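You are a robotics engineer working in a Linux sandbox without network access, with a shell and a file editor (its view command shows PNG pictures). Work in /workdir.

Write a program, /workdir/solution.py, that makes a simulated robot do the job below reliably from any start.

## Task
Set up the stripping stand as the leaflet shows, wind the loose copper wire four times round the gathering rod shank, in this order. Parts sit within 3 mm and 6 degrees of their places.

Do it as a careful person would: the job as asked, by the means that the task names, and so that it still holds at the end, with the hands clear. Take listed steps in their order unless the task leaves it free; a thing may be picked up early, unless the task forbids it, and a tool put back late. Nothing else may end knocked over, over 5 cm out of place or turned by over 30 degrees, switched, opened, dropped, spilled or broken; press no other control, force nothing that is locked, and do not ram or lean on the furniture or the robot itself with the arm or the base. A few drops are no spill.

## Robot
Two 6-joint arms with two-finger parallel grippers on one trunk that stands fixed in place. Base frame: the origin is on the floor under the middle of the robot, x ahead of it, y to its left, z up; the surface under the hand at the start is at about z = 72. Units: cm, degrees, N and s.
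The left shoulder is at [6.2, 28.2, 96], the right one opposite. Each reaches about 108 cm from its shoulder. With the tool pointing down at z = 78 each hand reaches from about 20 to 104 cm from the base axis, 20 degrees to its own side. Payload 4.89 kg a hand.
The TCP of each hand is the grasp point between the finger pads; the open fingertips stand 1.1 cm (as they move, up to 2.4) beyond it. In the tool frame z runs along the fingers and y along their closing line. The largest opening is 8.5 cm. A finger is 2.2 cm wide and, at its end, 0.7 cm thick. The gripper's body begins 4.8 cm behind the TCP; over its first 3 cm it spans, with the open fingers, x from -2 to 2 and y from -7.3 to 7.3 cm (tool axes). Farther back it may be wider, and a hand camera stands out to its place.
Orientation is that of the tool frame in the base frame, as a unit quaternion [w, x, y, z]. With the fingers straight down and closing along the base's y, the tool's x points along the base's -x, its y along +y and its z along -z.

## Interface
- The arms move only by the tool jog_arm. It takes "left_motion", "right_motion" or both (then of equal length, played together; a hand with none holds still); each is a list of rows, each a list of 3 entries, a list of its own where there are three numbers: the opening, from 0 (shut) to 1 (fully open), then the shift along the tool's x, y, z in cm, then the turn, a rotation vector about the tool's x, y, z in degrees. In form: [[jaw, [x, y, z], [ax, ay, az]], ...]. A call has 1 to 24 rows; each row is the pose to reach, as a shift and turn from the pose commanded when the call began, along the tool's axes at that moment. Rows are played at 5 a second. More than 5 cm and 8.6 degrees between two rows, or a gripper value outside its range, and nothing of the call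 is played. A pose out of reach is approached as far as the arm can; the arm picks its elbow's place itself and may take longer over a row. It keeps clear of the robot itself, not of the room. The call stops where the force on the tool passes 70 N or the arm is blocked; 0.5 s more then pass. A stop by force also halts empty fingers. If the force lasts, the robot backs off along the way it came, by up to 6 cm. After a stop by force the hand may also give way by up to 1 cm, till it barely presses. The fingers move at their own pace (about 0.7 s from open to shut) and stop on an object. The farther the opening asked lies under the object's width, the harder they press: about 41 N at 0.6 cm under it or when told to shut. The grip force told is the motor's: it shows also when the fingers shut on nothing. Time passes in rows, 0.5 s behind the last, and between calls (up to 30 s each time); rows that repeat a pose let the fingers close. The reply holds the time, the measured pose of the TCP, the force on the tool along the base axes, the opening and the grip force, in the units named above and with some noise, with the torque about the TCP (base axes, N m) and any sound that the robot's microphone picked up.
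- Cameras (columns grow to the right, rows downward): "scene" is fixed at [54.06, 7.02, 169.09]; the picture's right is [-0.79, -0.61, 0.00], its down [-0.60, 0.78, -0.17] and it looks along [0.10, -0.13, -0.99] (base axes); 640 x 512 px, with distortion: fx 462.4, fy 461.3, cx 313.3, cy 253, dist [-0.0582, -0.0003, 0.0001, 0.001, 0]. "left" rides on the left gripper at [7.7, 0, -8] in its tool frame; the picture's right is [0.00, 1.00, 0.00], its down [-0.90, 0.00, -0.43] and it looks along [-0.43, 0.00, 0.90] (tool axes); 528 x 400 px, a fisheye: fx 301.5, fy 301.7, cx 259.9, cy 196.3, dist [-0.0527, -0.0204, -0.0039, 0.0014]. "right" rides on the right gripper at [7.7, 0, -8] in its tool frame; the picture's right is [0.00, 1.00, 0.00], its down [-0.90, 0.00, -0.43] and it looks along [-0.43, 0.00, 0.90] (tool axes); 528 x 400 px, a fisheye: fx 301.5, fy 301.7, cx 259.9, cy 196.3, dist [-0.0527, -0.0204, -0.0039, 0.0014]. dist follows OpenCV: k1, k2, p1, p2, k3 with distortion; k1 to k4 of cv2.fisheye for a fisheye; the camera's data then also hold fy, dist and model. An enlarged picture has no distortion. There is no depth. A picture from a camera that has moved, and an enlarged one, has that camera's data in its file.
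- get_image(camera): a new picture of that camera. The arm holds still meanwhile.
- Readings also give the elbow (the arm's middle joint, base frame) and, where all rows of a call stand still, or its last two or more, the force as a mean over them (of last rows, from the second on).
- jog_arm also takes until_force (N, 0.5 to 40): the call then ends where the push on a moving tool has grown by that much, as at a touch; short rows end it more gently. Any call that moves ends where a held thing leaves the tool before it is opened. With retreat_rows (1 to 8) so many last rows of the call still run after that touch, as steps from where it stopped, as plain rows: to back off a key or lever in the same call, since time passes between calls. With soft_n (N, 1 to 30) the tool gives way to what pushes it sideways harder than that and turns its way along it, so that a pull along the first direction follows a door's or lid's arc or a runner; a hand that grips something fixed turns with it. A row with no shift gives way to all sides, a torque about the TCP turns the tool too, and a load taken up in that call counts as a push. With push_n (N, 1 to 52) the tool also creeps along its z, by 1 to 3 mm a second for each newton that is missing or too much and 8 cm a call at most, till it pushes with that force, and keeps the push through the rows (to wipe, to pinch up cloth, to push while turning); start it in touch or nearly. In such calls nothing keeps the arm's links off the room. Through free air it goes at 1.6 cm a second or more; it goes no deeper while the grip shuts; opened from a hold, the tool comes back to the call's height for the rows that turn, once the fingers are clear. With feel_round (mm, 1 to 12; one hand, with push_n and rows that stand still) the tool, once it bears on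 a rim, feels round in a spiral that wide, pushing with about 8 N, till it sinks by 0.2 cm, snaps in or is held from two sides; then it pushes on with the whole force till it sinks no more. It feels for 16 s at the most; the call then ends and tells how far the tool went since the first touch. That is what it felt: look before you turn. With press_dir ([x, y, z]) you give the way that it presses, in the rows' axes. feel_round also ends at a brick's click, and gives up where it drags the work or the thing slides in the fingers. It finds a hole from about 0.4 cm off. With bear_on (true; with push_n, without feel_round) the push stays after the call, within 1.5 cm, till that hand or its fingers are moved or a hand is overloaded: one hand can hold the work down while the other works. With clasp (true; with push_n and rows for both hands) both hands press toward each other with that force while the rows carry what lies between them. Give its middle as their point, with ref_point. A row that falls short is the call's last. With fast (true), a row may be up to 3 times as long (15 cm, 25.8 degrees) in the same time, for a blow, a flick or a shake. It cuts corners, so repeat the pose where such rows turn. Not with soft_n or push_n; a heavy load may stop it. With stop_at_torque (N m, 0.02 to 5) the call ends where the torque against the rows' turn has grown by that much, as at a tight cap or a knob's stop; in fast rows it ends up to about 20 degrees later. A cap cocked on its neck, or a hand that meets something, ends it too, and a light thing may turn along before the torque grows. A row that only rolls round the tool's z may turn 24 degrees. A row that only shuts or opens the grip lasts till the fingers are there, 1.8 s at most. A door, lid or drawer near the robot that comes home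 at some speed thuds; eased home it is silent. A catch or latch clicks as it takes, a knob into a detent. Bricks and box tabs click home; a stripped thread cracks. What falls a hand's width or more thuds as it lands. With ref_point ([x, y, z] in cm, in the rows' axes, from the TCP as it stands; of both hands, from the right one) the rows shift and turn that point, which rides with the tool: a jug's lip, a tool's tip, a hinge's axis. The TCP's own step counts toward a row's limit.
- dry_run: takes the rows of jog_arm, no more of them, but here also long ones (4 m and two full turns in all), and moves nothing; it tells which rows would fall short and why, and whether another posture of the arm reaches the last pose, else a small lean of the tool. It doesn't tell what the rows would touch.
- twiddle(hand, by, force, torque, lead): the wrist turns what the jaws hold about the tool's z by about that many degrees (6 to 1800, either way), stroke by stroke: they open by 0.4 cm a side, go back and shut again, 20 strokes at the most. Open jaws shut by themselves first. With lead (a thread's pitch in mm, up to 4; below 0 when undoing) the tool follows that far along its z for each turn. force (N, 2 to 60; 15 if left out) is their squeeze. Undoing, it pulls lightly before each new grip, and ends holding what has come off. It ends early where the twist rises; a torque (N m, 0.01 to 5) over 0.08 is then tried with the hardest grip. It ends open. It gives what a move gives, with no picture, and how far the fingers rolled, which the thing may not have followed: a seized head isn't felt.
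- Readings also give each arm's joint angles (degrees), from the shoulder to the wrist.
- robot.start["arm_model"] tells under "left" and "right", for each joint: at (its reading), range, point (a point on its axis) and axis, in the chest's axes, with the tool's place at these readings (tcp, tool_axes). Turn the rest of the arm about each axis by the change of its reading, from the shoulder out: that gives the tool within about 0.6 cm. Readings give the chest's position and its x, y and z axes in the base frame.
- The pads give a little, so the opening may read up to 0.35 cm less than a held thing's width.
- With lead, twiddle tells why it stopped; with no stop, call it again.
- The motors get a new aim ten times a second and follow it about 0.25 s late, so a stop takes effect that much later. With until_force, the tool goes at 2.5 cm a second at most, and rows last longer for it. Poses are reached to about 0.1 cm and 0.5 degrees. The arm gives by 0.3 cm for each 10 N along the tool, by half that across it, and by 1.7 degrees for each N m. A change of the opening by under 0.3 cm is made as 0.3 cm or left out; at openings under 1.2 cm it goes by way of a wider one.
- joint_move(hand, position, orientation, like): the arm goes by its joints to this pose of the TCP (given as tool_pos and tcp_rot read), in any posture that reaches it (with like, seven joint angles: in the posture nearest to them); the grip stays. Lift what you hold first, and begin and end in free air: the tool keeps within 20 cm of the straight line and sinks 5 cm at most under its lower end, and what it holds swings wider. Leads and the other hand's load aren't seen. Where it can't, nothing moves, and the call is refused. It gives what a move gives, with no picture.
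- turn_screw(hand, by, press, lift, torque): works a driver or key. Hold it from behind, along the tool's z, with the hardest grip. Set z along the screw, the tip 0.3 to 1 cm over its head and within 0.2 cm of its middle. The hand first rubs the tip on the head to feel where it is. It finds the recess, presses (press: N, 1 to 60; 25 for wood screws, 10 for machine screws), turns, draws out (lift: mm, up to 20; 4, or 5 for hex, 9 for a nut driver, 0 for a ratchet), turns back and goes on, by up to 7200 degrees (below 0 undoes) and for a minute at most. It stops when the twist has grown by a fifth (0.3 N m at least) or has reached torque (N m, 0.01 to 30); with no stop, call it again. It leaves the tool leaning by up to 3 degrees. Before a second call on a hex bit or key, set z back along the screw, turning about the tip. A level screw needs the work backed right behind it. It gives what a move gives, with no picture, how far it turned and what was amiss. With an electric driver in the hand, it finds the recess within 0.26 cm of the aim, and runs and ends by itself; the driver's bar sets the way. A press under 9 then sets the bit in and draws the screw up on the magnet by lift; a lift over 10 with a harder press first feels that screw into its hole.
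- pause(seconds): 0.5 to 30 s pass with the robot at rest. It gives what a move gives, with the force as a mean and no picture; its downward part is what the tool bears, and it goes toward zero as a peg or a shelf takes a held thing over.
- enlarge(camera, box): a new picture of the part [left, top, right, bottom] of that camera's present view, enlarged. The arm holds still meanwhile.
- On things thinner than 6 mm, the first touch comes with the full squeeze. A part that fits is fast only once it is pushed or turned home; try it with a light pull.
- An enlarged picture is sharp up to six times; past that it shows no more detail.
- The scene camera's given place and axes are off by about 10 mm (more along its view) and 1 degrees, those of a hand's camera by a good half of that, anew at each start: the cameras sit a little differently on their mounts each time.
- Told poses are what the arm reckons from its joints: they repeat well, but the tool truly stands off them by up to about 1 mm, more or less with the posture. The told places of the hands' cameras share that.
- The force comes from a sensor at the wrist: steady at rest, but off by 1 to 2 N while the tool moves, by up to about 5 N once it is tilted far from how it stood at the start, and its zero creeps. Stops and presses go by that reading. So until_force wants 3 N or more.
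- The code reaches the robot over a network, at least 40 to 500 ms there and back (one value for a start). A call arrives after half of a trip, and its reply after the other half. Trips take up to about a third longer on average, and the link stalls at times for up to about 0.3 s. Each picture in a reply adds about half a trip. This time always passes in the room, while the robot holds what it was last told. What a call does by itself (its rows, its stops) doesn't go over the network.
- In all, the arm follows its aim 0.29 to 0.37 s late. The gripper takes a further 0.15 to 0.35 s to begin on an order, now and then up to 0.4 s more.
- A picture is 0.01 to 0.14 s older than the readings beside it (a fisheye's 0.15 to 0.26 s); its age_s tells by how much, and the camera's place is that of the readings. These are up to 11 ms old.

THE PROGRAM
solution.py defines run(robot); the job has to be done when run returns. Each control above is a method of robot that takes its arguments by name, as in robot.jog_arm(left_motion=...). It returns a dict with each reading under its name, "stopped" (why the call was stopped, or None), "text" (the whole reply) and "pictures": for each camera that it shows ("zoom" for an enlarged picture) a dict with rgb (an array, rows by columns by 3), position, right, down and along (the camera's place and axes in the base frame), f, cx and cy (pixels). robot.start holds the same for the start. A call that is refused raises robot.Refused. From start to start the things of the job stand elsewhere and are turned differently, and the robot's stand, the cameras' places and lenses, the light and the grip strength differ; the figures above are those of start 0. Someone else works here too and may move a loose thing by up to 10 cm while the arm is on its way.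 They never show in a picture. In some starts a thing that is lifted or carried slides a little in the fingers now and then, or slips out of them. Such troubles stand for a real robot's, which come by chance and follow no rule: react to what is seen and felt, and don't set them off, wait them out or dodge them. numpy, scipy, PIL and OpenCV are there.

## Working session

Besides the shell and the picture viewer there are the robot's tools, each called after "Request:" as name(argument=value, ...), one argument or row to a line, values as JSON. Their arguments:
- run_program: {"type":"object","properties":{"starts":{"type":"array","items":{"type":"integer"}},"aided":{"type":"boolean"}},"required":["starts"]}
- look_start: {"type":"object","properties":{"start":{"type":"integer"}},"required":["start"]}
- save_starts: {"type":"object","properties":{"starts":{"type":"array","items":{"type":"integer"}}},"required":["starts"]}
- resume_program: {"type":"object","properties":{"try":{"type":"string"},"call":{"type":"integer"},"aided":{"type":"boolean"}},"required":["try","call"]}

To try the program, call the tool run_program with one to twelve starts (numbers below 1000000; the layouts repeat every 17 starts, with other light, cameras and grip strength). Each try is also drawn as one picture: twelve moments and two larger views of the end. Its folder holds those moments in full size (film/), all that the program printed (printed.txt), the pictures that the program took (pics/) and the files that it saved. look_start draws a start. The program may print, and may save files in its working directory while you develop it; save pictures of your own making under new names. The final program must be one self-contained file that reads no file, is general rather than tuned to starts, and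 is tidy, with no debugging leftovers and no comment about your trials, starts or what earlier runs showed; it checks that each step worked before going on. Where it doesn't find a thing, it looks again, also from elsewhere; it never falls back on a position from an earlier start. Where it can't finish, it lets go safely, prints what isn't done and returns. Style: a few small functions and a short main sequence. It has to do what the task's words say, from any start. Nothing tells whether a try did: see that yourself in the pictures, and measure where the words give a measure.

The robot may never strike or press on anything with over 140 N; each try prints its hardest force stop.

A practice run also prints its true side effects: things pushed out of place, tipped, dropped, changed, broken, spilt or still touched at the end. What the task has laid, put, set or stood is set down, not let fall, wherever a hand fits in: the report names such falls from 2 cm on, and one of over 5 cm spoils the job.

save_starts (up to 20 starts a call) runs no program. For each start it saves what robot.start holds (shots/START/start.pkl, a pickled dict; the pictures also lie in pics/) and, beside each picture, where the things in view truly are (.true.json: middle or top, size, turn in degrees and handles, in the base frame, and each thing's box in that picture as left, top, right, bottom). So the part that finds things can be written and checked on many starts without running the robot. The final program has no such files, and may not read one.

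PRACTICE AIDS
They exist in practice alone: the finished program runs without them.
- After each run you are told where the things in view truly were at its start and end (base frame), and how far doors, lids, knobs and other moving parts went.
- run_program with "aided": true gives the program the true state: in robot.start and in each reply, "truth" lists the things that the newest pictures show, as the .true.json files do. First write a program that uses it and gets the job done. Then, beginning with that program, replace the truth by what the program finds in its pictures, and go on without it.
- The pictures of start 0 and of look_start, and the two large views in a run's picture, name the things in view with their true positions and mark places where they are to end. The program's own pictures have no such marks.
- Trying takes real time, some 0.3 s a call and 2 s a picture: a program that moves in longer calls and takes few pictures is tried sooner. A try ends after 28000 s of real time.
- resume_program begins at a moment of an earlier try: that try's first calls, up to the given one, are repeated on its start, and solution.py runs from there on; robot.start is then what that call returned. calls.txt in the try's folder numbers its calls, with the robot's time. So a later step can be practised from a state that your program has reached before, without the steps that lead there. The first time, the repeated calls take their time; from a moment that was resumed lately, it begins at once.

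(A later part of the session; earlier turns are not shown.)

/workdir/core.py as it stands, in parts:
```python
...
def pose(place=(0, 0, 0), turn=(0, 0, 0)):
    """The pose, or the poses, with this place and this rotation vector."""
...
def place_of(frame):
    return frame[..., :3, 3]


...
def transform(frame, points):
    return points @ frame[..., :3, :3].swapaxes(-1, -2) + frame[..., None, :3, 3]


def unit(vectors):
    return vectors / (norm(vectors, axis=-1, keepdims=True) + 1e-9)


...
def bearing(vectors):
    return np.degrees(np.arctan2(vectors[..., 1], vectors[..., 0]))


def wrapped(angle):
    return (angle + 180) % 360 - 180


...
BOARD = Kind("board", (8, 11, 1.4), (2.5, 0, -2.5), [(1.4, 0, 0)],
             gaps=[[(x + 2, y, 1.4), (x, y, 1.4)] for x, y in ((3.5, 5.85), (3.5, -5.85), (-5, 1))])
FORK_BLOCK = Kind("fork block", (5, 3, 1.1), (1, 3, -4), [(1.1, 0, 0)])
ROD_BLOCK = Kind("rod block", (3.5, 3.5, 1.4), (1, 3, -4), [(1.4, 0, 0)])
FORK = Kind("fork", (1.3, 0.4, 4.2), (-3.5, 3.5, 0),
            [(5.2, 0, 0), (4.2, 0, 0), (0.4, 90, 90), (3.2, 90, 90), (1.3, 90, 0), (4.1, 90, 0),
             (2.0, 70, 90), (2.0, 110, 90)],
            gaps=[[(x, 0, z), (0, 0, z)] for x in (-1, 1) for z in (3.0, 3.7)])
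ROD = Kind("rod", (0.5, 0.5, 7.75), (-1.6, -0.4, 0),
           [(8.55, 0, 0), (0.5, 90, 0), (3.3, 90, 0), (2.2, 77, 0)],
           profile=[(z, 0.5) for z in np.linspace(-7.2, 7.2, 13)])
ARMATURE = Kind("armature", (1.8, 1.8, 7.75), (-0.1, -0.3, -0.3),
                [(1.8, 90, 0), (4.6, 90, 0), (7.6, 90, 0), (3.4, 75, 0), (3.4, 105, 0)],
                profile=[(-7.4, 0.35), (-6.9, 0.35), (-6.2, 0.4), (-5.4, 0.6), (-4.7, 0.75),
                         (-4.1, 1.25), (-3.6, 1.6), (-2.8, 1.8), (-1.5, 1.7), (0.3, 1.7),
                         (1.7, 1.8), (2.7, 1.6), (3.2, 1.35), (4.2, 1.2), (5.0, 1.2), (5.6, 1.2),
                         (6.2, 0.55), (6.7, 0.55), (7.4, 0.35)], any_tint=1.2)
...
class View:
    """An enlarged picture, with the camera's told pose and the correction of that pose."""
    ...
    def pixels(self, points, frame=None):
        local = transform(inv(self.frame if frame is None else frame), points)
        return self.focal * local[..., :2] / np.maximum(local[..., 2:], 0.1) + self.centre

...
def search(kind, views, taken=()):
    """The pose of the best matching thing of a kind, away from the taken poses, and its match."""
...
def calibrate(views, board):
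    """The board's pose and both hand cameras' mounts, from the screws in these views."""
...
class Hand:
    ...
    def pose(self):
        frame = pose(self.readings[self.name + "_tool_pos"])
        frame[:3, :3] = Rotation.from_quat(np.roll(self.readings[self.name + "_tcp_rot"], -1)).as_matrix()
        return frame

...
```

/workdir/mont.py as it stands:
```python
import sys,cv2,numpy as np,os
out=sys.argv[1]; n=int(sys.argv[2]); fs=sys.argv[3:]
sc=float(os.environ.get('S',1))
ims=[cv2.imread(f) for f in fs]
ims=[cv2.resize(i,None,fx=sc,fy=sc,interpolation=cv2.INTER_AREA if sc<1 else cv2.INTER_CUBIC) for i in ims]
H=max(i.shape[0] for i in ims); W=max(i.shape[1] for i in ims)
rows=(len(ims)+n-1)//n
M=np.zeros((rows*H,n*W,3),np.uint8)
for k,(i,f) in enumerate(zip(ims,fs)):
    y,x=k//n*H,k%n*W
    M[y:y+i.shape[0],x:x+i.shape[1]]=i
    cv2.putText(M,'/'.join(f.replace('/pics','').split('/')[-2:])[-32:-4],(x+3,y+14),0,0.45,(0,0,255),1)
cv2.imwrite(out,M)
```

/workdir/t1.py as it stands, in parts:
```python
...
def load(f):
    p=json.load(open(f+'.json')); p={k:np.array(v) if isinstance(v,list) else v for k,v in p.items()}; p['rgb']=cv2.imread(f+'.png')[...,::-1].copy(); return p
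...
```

Request:
run_program(
  starts=[18,19,20,23,24,25,26,27,28,63,30,32],
  aided=true,
)

```text
start 18: the program ran to its end; ended at 70 s after 30 calls; force stops 0; side effects: none; picture: runs/016_start18/film.png
truly, at the start (base frame, cm): stand fork middle [68.5, -27.3, 77.2], turned -68.0 degrees; stand fork middle [70.4, -31.9, 77.2], turned -68.0 degrees; gathering rod middle [80.2, 9.3, 80.5], turned -95.0 degrees; scorched armature middle [62.6, 14.3, 73.8], turned -107.0 degrees; loose copper wire middle [61.0, 15.5, 73.4]; gathering rod shank top [80.2, 9.3, 80.5], turned -95.0 degrees; slotted block middle [69.4, -29.6, 73.1], turned -68.0 degrees; rod block middle [80.2, 9.3, 73.4], turned -95.0 degrees
truly, at the end (base frame, cm): stand fork middle [68.5, -27.3, 77.2], turned -68.0 degrees; stand fork middle [70.4, -31.9, 77.2], turned -68.0 degrees; gathering rod middle [80.2, 9.3, 80.5], turned -95.0 degrees; scorched armature middle [62.6, 14.3, 73.8], turned -107.0 degrees; loose copper wire middle [61.0, 15.5, 73.4]; gathering rod shank top [80.2, 9.3, 80.5], turned -95.0 degrees; slotted block middle [69.4, -29.6, 73.1], turned -68.0 degrees
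board [ 69.05 -10.24  73.4 ] [ 0.  -0.   0.3] 0.6789252929326547 2.1316630840301514
board [ 68.66 -10.11  73.4 ] [ 0.01 -0.   -0.2 ] [(array([-0.05,  0.05, -0.26]), array([ 0.55, -0.05,  0.16])), (array([ 0.67, -0.82,  0.21]), array([-0.74, -0.66,  0.36]))] 70.0

start 19: the program ran to its end; ended at 65 s after 30 calls; force stops 0; side effects: none; picture: runs/016_start19/film.png
truly, at the start (base frame, cm): stand fork middle [84.4, -24.7, 77.2], turned -95.0 degrees; stand fork middle [84.0, -29.7, 77.2], turned -95.0 degrees; gathering rod middle [87.3, 14.4, 80.5], turned -124.0 degrees; scorched armature middle [64.5, 16.3, 73.8], turned -102.0 degrees; loose copper wire middle [62.8, 17.4, 73.4]; gathering rod shank top [87.3, 14.4, 80.5], turned -104.0 degrees; rod block middle [87.3, 14.4, 73.4], turned -124.0 degrees; slotted block middle [84.2, -27.2, 73.1], turned -95.0 degrees
truly, at the end (base frame, cm): stand fork middle [84.4, -24.7, 77.2], turned -95.0 degrees; stand fork middle [84.0, -29.7, 77.2], turned -95.0 degrees; gathering rod middle [87.3, 14.4, 80.5], turned -124.0 degrees; scorched armature middle [64.5, 16.3, 73.8], turned -102.0 degrees; loose copper wire middle [62.8, 17.4, 73.4]; gathering rod shank top [87.3, 14.4, 80.5], turned -104.0 degrees
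board [74.19 -4.75 73.4 ] [ 0.  -0.   0.4] 0.6158918134558841 2.648660898208618
board [73.76 -5.03 73.4 ] [ 0.01 -0.    0.15] [(array([ 0.09,  0.56, -1.04]), array([ 0.26, -0.25,  0.31])), (array([ 0.06, -0.09,  0.13]), array([0.56, 0.02, 0.27]))] 65.1

start 20: the program ran to its end; ended at 68 s after 30 calls; force stops 0; side effects: none; picture: runs/016_start20/film.png
truly, at the start (base frame, cm): stand fork middle [80.0, -14.1, 77.2], turned -106.0 degrees; stand fork middle [78.7, -18.9, 77.2], turned -106.0 degrees; gathering rod middle [82.1, 26.4, 80.5], turned -122.0 degrees; scorched armature middle [61.7, 23.1, 73.8], turned -179.0 degrees; loose copper wire middle [62.4, 25.0, 73.4]; gathering rod shank top [82.1, 26.4, 80.5], turned -117.0 degrees; slotted block middle [79.4, -16.5, 73.1], turned -106.0 degrees
truly, at the end (base frame, cm): stand fork middle [80.0, -14.1, 77.2], turned -106.0 degrees; stand fork middle [78.7, -18.9, 77.2], turned -106.0 degrees; gathering rod middle [82.1, 26.4, 80.5], turned -122.0 degrees; scorched armature middle [61.7, 23.1, 73.8], turned -179.0 degrees; loose copper wire middle [62.4, 25.0, 73.4]; gathering rod shank top [82.1, 26.4, 80.5], turned -117.0 degrees; rod block middle [82.1, 26.4, 73.4], turned -122.0 degrees
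board [68.89  5.53 73.4 ] [-0.  -0.  -0.1] 0.6978277810716497 2.15531587600708
board [68.82  5.03 73.4 ] [-0.   -0.   -0.17] [(array([-0.26,  0.32, -0.15]), array([ 0.17, -0.49, -0.3 ])), (array([-0.38,  0.14, -0.51]), array([-0.04, -0.4 ,  0.27]))] 67.5

start 23: the program ran to its end; ended at 68 s after 30 calls; force stops 0; side effects: none; picture: runs/016_start23/film.png
truly, at the start (base frame, cm): stand fork middle [59.1, -19.2, 77.2], turned -58.0 degrees; stand fork middle [61.7, -23.4, 77.2], turned -58.0 degrees; gathering rod middle [83.2, 17.9, 80.5], turned -80.0 degrees; scorched armature middle [67.5, 17.2, 73.8], turned 21.0 degrees; loose copper wire middle [67.5, 17.5, 73.9]; gathering rod shank top [83.2, 17.9, 80.5], turned -76.0 degrees; slotted block middle [60.4, -21.3, 73.1], turned -58.0 degrees; leaflet middle [104.7, -9.5, 85.3], turned -71.0 degrees
truly, at the end (base frame, cm): stand fork middle [59.1, -19.2, 77.2], turned -58.0 degrees; stand fork middle [61.7, -23.4, 77.2], turned -58.0 degrees; gathering rod middle [83.2, 17.9, 80.5], turned -80.0 degrees; scorched armature middle [67.5, 17.2, 73.8], turned 21.0 degrees; loose copper wire middle [67.5, 17.5, 73.9]; gathering rod shank top [83.2, 17.9, 80.5], turned -76.0 degrees; slotted block middle [60.4, -21.3, 73.1], turned -58.0 degrees
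board [ 7.431e+01 -6.000e-02  7.340e+01] [ 0.   0.  -0.1] 0.6493295068206532 2.426750659942627
board [ 7.373e+01 -5.000e-02  7.340e+01] [ 0.01  0.   -0.24] [(array([ 0.13,  0.01, -0.62]), array([ 0.39, -0.66,  0.1 ])), (array([ 0.29, -0.26, -1.31]), array([-0.23, -0.01,  0.41]))] 67.6

start 24: the program ran to its end; ended at 73 s after 30 calls; force stops 0; side effects: none; picture: runs/016_start24/film.png
truly, at the start (base frame, cm): stand fork middle [90.2, -19.3, 77.2], turned -125.0 degrees; stand fork middle [87.4, -23.4, 77.2], turned -125.0 degrees; gathering rod middle [94.4, 17.6, 80.5], turned -108.0 degrees; scorched armature middle [72.9, 25.2, 73.8], turned -119.0 degrees; loose copper wire middle [71.6, 26.7, 73.4]; gathering rod shank top [94.4, 17.6, 80.5], turned 180.0 degrees; slotted block middle [88.8, -21.4, 73.1], turned -125.0 degrees
truly, at the end (base frame, cm): stand fork middle [90.2, -19.3, 77.2], turned -125.0 degrees; stand fork middle [87.4, -23.4, 77.2], turned -125.0 degrees; gathering rod middle [94.4, 17.6, 80.5], turned -108.0 degrees; scorched armature middle [72.9, 25.2, 73.8], turned -119.0 degrees; loose copper wire middle [71.6, 26.7, 73.4]; gathering rod shank top [94.4, 17.6, 80.5], turned 180.0 degrees
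board [7.918e+01 3.000e-02 7.340e+01] [-0.  -0.   0.3] 0.6664371157941078 1.3253066539764404
board [ 7.879e+01 -4.000e-02  7.340e+01] [-0.   -0.    0.14] [(array([-0.35, -0.37,  0.11]), array([ 0.2 , -0.26,  0.5 ])), (array([ 0.23, -0.23,  0.37]), array([-0.13,  0.02, -0.12]))] 72.8

start 25: the program ran to its end; ended at 71 s after 30 calls; force stops 0; side effects: none; picture: runs/016_start25/film.png
truly, at the start (base frame, cm): stand fork middle [75.3, -26.9, 77.2], turned -65.0 degrees; stand fork middle [77.4, -31.4, 77.2], turned -65.0 degrees; gathering rod middle [82.4, 14.1, 80.5], turned -86.0 degrees; scorched armature middle [70.7, 11.6, 73.8], turned -75.0 degrees; loose copper wire middle [68.6, 11.7, 73.4]; gathering rod shank top [82.4, 14.1, 80.5], turned -88.0 degrees; slotted block middle [76.3, -29.1, 73.1], turned -65.0 degrees; rod block middle [82.4, 14.1, 73.4], turned -86.0 degrees
truly, at the end (base frame, cm): stand fork middle [75.3, -26.9, 77.2], turned -65.0 degrees; stand fork middle [77.4, -31.4, 77.2], turned -65.0 degrees; gathering rod middle [82.4, 14.1, 80.5], turned -86.0 degrees; scorched armature middle [70.7, 11.6, 73.8], turned -75.0 degrees; loose copper wire middle [68.6, 11.7, 73.4]; gathering rod shank top [82.4, 14.1, 80.5], turned -88.0 degrees; slotted block middle [76.3, -29.1, 73.1], turned -65.0 degrees
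board [ 73.91 -10.69  73.4 ] [-0.  -0.  -0.2] 0.6398590131021195 1.9502451419830322
board [73.74 -9.99 73.4 ] [-0.   -0.   -0.08] [(array([0.27, 0.22, 0.02]), array([0.44, 0.21, 0.05])), (array([ 0.05, -0.08,  0.01]), array([0.02, 0.8 , 0.34]))] 71.0

start 26: the program ran to its end; ended at 74 s after 30 calls; force stops 0; side effects: none; picture: runs/016_start26/film.png
truly, at the start (base frame, cm): stand fork middle [79.1, -27.7, 77.2], turned -121.0 degrees; stand fork middle [76.5, -31.9, 77.2], turned -121.0 degrees; gathering rod middle [87.9, 21.2, 80.5], turned -105.0 degrees; scorched armature middle [75.3, 10.4, 73.8], turned -158.0 degrees; loose copper wire middle [75.2, 12.4, 73.4]; gathering rod shank top [87.9, 21.2, 80.5], turned -99.0 degrees; slotted block middle [77.8, -29.8, 73.1], turned -121.0 degrees; rod block middle [87.9, 21.2, 73.4], turned -105.0 degrees
truly, at the end (base frame, cm): stand fork middle [79.1, -27.7, 77.2], turned -121.0 degrees; stand fork middle [76.5, -31.9, 77.2], turned -121.0 degrees; gathering rod middle [87.9, 21.2, 80.5], turned -105.0 degrees; scorched armature middle [75.3, 10.4, 73.8], turned -158.0 degrees; loose copper wire middle [75.2, 12.4, 73.4]; gathering rod shank top [87.9, 21.2, 80.5], turned -99.0 degrees; slotted block middle [77.8, -29.8, 73.1], turned -121.0 degrees
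board [79.04 -4.71 73.4 ] [-0.   0.  -0.2] 0.4826405797469992 2.3040642738342285
board [78.79 -5.04 73.4 ] [-0.01  0.   -0.13] [(array([-0.49,  0.81,  0.74]), array([-0.26, -0.17, -0.2 ])), (array([-0.61, -0.37,  0.57]), array([-0.04,  0.64,  0.12]))] 73.4

start 27: the program ran to its end; ended at 77 s after 30 calls; force stops 0; side effects: none; picture: runs/016_start27/film.png
truly, at the start (base frame, cm): stand fork middle [75.4, -25.8, 77.2], turned -126.0 degrees; stand fork middle [72.4, -29.8, 77.2], turned -126.0 degrees; gathering rod middle [78.2, 12.6, 80.5], turned -81.0 degrees; scorched armature middle [61.4, 16.4, 73.8], turned 170.0 degrees; loose copper wire middle [62.4, 18.1, 73.4]; gathering rod shank top [78.2, 12.6, 80.5], turned 0.0 degrees; slotted block middle [73.9, -27.8, 73.1], turned -126.0 degrees; rod block middle [78.2, 12.6, 73.4], turned -81.0 degrees
truly, at the end (base frame, cm): stand fork middle [75.4, -25.8, 77.2], turned -126.0 degrees; stand fork middle [72.4, -29.8, 77.2], turned -126.0 degrees; gathering rod middle [78.2, 12.6, 80.5], turned -81.0 degrees; scorched armature middle [61.4, 16.4, 73.8], turned 170.0 degrees; loose copper wire middle [62.4, 18.1, 73.4]; gathering rod shank top [78.2, 12.6, 80.5], turned 0.0 degrees; slotted block middle [73.9, -27.8, 73.1], turned -126.0 degrees
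board [68.41 -4.6  73.4 ] [ 0.  -0.  -0.2] 0.5981008301246652 1.4007723331451416
board [68.75 -4.99 73.4 ] [ 0.02 -0.   -0.25] [(array([ 0.01,  0.63, -0.5 ]), array([ 0.21,  0.03, -0.41])), (array([ 0.64, -0.63, -0.1 ]), array([ 0.54, -0.04,  0.11]))] 76.4

start 28: the program ran to its end; ended at 74 s after 31 calls; force stops 0; side effects: none; picture: runs/016_start28/film.png
truly, at the start (base frame, cm): stand fork middle [75.4, -22.7, 77.2], turned -101.0 degrees; stand fork middle [74.5, -27.6, 77.2], turned -101.0 degrees; gathering rod middle [95.1, 20.4, 80.5], turned -88.0 degrees; scorched armature middle [74.5, 11.9, 73.8], turned 48.0 degrees; loose copper wire middle [72.4, 10.3, 73.6]; gathering rod shank top [95.1, 20.4, 80.5], turned -88.0 degrees; slotted block middle [75.0, -25.2, 73.1], turned -101.0 degrees; rod block middle [95.1, 20.4, 73.4], turned -88.0 degrees
truly, at the end (base frame, cm): stand fork middle [75.4, -22.7, 77.2], turned -101.0 degrees; stand fork middle [74.5, -27.6, 77.2], turned -101.0 degrees; gathering rod middle [95.1, 20.4, 80.5], turned -88.0 degrees; scorched armature middle [74.5, 11.9, 73.8], turned 48.0 degrees; loose copper wire middle [72.4, 10.3, 73.6]; gathering rod shank top [95.1, 20.4, 80.5], turned -88.0 degrees; slotted block middle [75.0, -25.2, 73.1], turned -101.0 degrees
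board [84.21 -4.91 73.4 ] [ 0.   0.  -0.1] 0.5515037431414601 2.3661715984344482
board [83.71 -5.05 73.4 ] [ 0.    0.   -0.29] [(array([-0.1 ,  0.1 ,  0.16]), array([ 0.77, -0.05, -0.54])), (array([ 0.4 , -0.36, -1.02]), array([-0.24, -0.62,  0.66]))] 73.8

start 63: the program ran to its end; ended at 66 s after 30 calls; force stops 0; side effects: none; picture: runs/016_start63/film.png
truly, at the start (base frame, cm): stand fork middle [62.1, -16.3, 77.2], turned -83.0 degrees; stand fork middle [62.7, -21.3, 77.2], turned -83.0 degrees; gathering rod middle [83.0, 23.7, 80.5], turned -79.0 degrees; scorched armature middle [72.3, 26.0, 73.8], turned -88.0 degrees; loose copper wire middle [70.3, 26.6, 73.4]; gathering rod shank top [83.0, 23.7, 80.5], turned -86.0 degrees; slotted block middle [62.4, -18.8, 73.1], turned -83.0 degrees; rod block middle [83.0, 23.7, 73.4], turned -79.0 degrees
truly, at the end (base frame, cm): stand fork middle [62.1, -16.3, 77.2], turned -83.0 degrees; stand fork middle [62.7, -21.3, 77.2], turned -83.0 degrees; gathering rod middle [83.0, 23.7, 80.5], turned -79.0 degrees; scorched armature middle [72.3, 26.0, 73.8], turned -88.0 degrees; loose copper wire middle [70.3, 26.6, 73.4]; gathering rod shank top [83.0, 23.7, 80.5], turned -86.0 degrees; slotted block middle [62.4, -18.8, 73.1], turned -83.0 degrees
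board [74.21 -0.24 73.4 ] [ 0.   0.  -0.1] 0.5903956751413616 2.698230743408203
board [7.373e+01 1.000e-02 7.340e+01] [ 0.    0.   -0.17] [(array([-0.59, -0.28, -0.69]), array([0.35, 0.08, 0.5 ])), (array([ 0.42, -0.46,  0.45]), array([-0.46,  0.01,  0.4 ]))] 65.8

start 30: the program ran to its end; ended at 76 s after 30 calls; force stops 0; side effects: none; picture: runs/016_start30/film.png
truly, at the start (base frame, cm): stand fork middle [61.7, -25.0, 77.2], turned -104.0 degrees; stand fork middle [60.5, -29.9, 77.2], turned -104.0 degrees; gathering rod middle [85.3, 9.8, 80.5], turned -81.0 degrees; scorched armature middle [67.7, 21.2, 73.8], turned -77.0 degrees; loose copper wire middle [65.7, 21.4, 73.4]; gathering rod shank top [85.3, 9.8, 80.5], turned -86.0 degrees; slotted block middle [61.1, -27.5, 73.1], turned -104.0 degrees; rod block middle [85.3, 9.8, 73.4], turned -81.0 degrees
truly, at the end (base frame, cm): stand fork middle [61.7, -25.0, 77.2], turned -104.0 degrees; stand fork middle [60.5, -29.9, 77.2], turned -104.0 degrees; gathering rod middle [85.3, 9.8, 80.5], turned -81.0 degrees; scorched armature middle [67.7, 21.2, 73.8], turned -77.0 degrees; loose copper wire middle [65.7, 21.4, 73.4]; gathering rod shank top [85.3, 9.8, 80.5], turned -86.0 degrees; slotted block middle [61.1, -27.5, 73.1], turned -104.0 degrees
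board [68.82 -4.49 73.4 ] [ 0.   0.  -0.4] 0.6302340361511158 2.2944600582122803
board [68.79 -4.97 73.4 ] [ 0.    0.   -0.13] [(array([-0.24,  0.21,  0.25]), array([-0.03, -0.15, -0.27])), (array([-0.08, -0.21, -0.71]), array([ 0.1 , -0.05,  0.06]))] 75.8

start 32: the program ran to its end; ended at 75 s after 30 calls; force stops 0; side effects: none; picture: runs/016_start32/film.png
truly, at the start (base frame, cm): stand fork middle [76.1, -17.4, 77.2], turned -117.0 degrees; stand fork middle [73.8, -21.8, 77.2], turned -117.0 degrees; gathering rod middle [84.0, 23.2, 80.5], turned -95.0 degrees; scorched armature middle [75.8, 21.8, 73.8], turned -85.0 degrees; loose copper wire middle [73.9, 22.3, 73.4]; gathering rod shank top [84.0, 23.2, 80.5], turned 180.0 degrees; slotted block middle [75.0, -19.6, 73.1], turned -117.0 degrees; rod block middle [84.0, 23.2, 73.4], turned -95.0 degrees
truly, at the end (base frame, cm): stand fork middle [76.1, -17.4, 77.2], turned -117.0 degrees; stand fork middle [73.8, -21.8, 77.2], turned -117.0 degrees; gathering rod middle [84.0, 23.2, 80.5], turned -95.0 degrees; scorched armature middle [75.8, 21.8, 73.8], turned -85.0 degrees; loose copper wire middle [73.9, 22.3, 73.4]; gathering rod shank top [84.0, 23.2, 80.5], turned 180.0 degrees; slotted block middle [75.0, -19.6, 73.1], turned -117.0 degrees
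board [73.99 -0.68 73.4 ] [ 0.  -0.  -0.2] 0.7132368652086726 2.028663396835327
board [ 7.379e+01 -7.000e-02  7.340e+01] [ 0.   -0.01 -0.27] [(array([ 0.35,  0.04, -0.08]), array([ 0.19, -0.21,  0.28])), (array([ 0.16, -0.01,  0.43]), array([-0.11,  0.75,  0.12]))] 74.9
```

```bash
cd /workdir && cat > devlib.py <<'E'
from core import *
import pickle,glob,time,json
def truth_of(start):
    tr=[]
    for f in glob.glob(f'shots/{start%17}/pics/*.true.json'):
        for t in json.load(open(f))['things']:
            if not any(t['name']==u['name'] and t.get('centre')==u.get('centre') for u in tr): tr.append(t)
    return tr
def draw(view,items,scale=1):
    im=np.clip(view.rgb[...,::-1],0,255).astype(np.uint8).copy()
    im=cv2.resize(im,None,fx=scale,fy=scale,interpolation=cv2.INTER_CUBIC)
    for kind,T in items:
        eye=transform(inv(T),place_of(view.frame)[None]); side=unit(np.cross(kind.axis,unit(kind.base-eye)))
        e=transform(T,kind.base+kind.core*np.sign(side)+kind.radius*side)
        for u,v in (view.pixels(e)+.5)*scale-.5:
            if abs(u)<5000 and abs(v)<5000: cv2.circle(im,(int(u*16),int(v*16)),20,(255,255,0),-1,cv2.LINE_AA,4)
    return im
def survey_data(d):
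    keep,_=pickle.load(open(d+'/views.pkl','rb'))
    V=[(View(p,c,pose()),tag) for p,c,tag in keep]
    wide=[v for v,t in V if t=='wide']; cal=[v for v,t in V if t=='cal']
    b,_=search(BOARD,wide); b,m=calibrate(cal,b)
    for v in wide: v.mount=m[v.camera]
    return wide,cal,b
E
cat > t6.py <<'E'
from devlib import *
import sys
for d in sorted(glob.glob('runs/015_*')+glob.glob('runs/016_*'))[int(sys.argv[1])::2]:
    s=int(d.split('start')[1]); tr=truth_of(s); wide,cal,b=survey_data(d); t0=time.time()
    out=[];items=[(BOARD,b)];taken=[]
    for kind,name in ((FORK,'stand fork'),(FORK,'stand fork'),(ROD,'gathering rod'),(ARMATURE,'scorched armature'),(FORK_BLOCK,'slotted block'),(ROD_BLOCK,'rod block'),(FORK,'stand fork')):
        T,sc=search(kind,wide,[t for k,t in items if k is kind]); items.append((kind,T))
        c=[t for t in tr if t['name']==name]
        if not c: out.append('-'); continue
        t=min(c,key=lambda t:norm(np.array(t['centre'])-place_of(T)))
        e=place_of(T)-t['centre']
        if kind is ARMATURE: a=wrapped(bearing(T[:3,2])-t['yaw'])
        elif kind is FORK: a=wrapped(2*(bearing(T[:3,1])-t['yaw']))/2
        elif kind is ROD: a=np.degrees(np.arccos(abs(T[2,2])))
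        else: a=wrapped(4*(bearing(T[:3,0])-t['yaw']))/4
        out.append(f'{kind.name[:4]} {sc:.2f} {norm(e[:2]):.2f} {e[2]:+.1f} {a:+.0f}')
    print(s,' | '.join(out),f'{time.time()-t0:.0f}s',flush=True)
    cv2.imwrite(f'tmp/s{s}.png',np.hstack([draw(v,items) for v in wide]))
E
export OMP_NUM_THREADS=1; python3 t6.py 0 > tmp/o0 & python3 t6.py 1 > tmp/o1; wait; cat tmp/o0 tmp/o1
```

```text
17 fork 0.52 0.23 +0.3 -8 | fork 0.45 0.28 +0.0 -5 | rod 0.64 0.21 +0.2 +4 | arma 0.74 0.08 -0.1 -1 | fork 0.76 0.11 +0.0 -0 | rod  0.78 0.15 -0.0 +1 | fork 0.44 1.25 -1.7 -22 15s
22 fork 0.58 0.21 +0.3 -4 | fork 0.54 0.17 +0.3 -6 | rod 0.71 0.19 +0.0 +3 | arma 0.83 0.15 -0.3 +0 | fork 0.77 0.09 +0.0 -0 | rod  0.82 0.08 -0.0 -0 | fork 0.34 3.36 -3.3 +31 13s
19 fork 0.50 0.23 +0.1 -2 | fork 0.42 0.35 -0.0 +1 | rod 0.66 0.10 +0.1 +3 | arma 0.74 0.24 +1.0 -2 | fork 0.73 0.11 +0.0 -1 | rod  0.77 0.10 +0.0 -0 | fork 0.32 3.05 -3.3 +33 13s
23 fork 0.60 0.45 -0.6 -2 | fork 0.55 0.48 -0.1 +3 | rod 0.72 0.12 +1.0 +3 | arma 0.75 0.08 -0.2 -1 | fork 0.78 0.12 +0.0 -0 | rod  0.80 0.11 +0.0 -0 | fork 0.29 2.74 -3.2 -26 13s
25 fork 0.58 0.07 +0.5 +2 | fork 0.49 1.64 -3.5 +3 | rod 0.62 0.05 -0.1 +2 | arma 0.68 0.53 +1.4 -3 | fork 0.75 0.16 +0.0 -0 | rod  0.78 0.05 +0.0 -1 | fork 0.50 0.17 -0.1 +1 13s
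27 fork 0.50 0.12 +0.2 -8 | fork 0.53 0.28 +0.2 -6 | rod 0.67 0.14 -0.1 +1 | arma 0.69 0.13 -0.1 +178 | fork 0.78 0.06 +0.0 +1 | rod  0.79 0.06 +0.0 +0 | fork 0.33 2.77 -1.3 -15 14s
30 fork 0.61 0.08 -0.3 -1 | fork 0.60 0.38 -0.3 +3 | rod 0.72 0.04 +0.1 +3 | arma 0.80 0.23 +1.2 -2 | fork 0.78 0.12 +0.0 +0 | - | fork 0.44 2.95 -3.5 +13 14s
63 fork 0.60 0.26 +0.0 -2 | fork 0.57 0.39 -0.3 +2 | rod 0.70 0.14 +0.0 +2 | arma 0.81 1.53 +1.4 -18 | fork 0.76 0.05 +0.0 -0 | rod  0.81 0.06 -0.0 +0 | fork 0.43 0.14 -3.2 -4 13s
21 fork 0.58 0.20 +0.0 -3 | fork 0.57 0.32 -0.1 -8 | rod 0.72 0.38 +0.0 +4 | arma 0.83 0.21 -0.2 +0 | - | rod  0.83 0.19 -0.0 -0 | fork 0.42 2.84 -1.2 -9 15s
18 fork 0.63 0.24 +0.6 -4 | fork 0.57 0.28 +0.0 -3 | rod 0.53 0.07 -0.0 +2 | arma 0.72 0.22 +0.1 +0 | fork 0.72 0.15 +0.0 -0 | rod  0.74 0.12 +0.0 +1 | fork 0.51 0.38 -2.9 -1 13s
20 fork 0.61 0.19 +0.2 -5 | fork 0.57 0.20 +0.2 -5 | rod 0.40 22.47 -6.2 +77 | arma 0.77 0.26 -0.1 -1 | fork 0.68 0.03 +0.0 +0 | rod  0.76 0.19 -0.0 -0 | fork 0.37 2.81 -1.2 -8 14s
24 fork 0.55 0.08 -0.1 -0 | fork 0.56 0.03 -0.2 -3 | rod 0.72 0.19 +0.2 +4 | arma 0.80 0.20 +0.9 -1 | fork 0.77 0.07 -0.0 -0 | rod  0.81 0.06 +0.0 -0 | fork 0.39 2.82 -1.2 -4 13s
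26 fork 0.52 0.08 +0.1 -5 | fork 0.51 0.14 +0.3 -7 | rod 0.73 0.17 +0.1 +3 | arma 0.69 2.39 +1.5 -155 | fork 0.75 0.12 -0.0 -1 | rod  0.82 0.10 +0.0 -1 | fork 0.35 2.94 -1.1 -15 13s
28 fork 0.54 0.38 +0.2 -5 | fork 0.56 0.67 -0.4 -4 | rod 0.69 34.51 -8.0 +88 | arma 0.80 0.06 -0.1 +0 | fork 0.76 0.21 +0.0 -0 | - | fork 0.35 3.15 -3.6 +37 13s
32 fork 0.56 0.31 +0.1 -7 | fork 0.60 0.18 +0.2 -4 | rod 0.63 0.17 +0.6 +6 | arma 0.72 0.36 +1.1 -4 | fork 0.72 0.09 +0.0 -0 | rod  0.71 0.13 +0.0 +1 | fork 0.37 2.87 -1.2 -8 13s
```

```bash
cd /workdir && S=0.9 python3 mont.py tmp/a.png 1 tmp/s20.png tmp/s26.png tmp/s28.png
```

```text
(no output)
```

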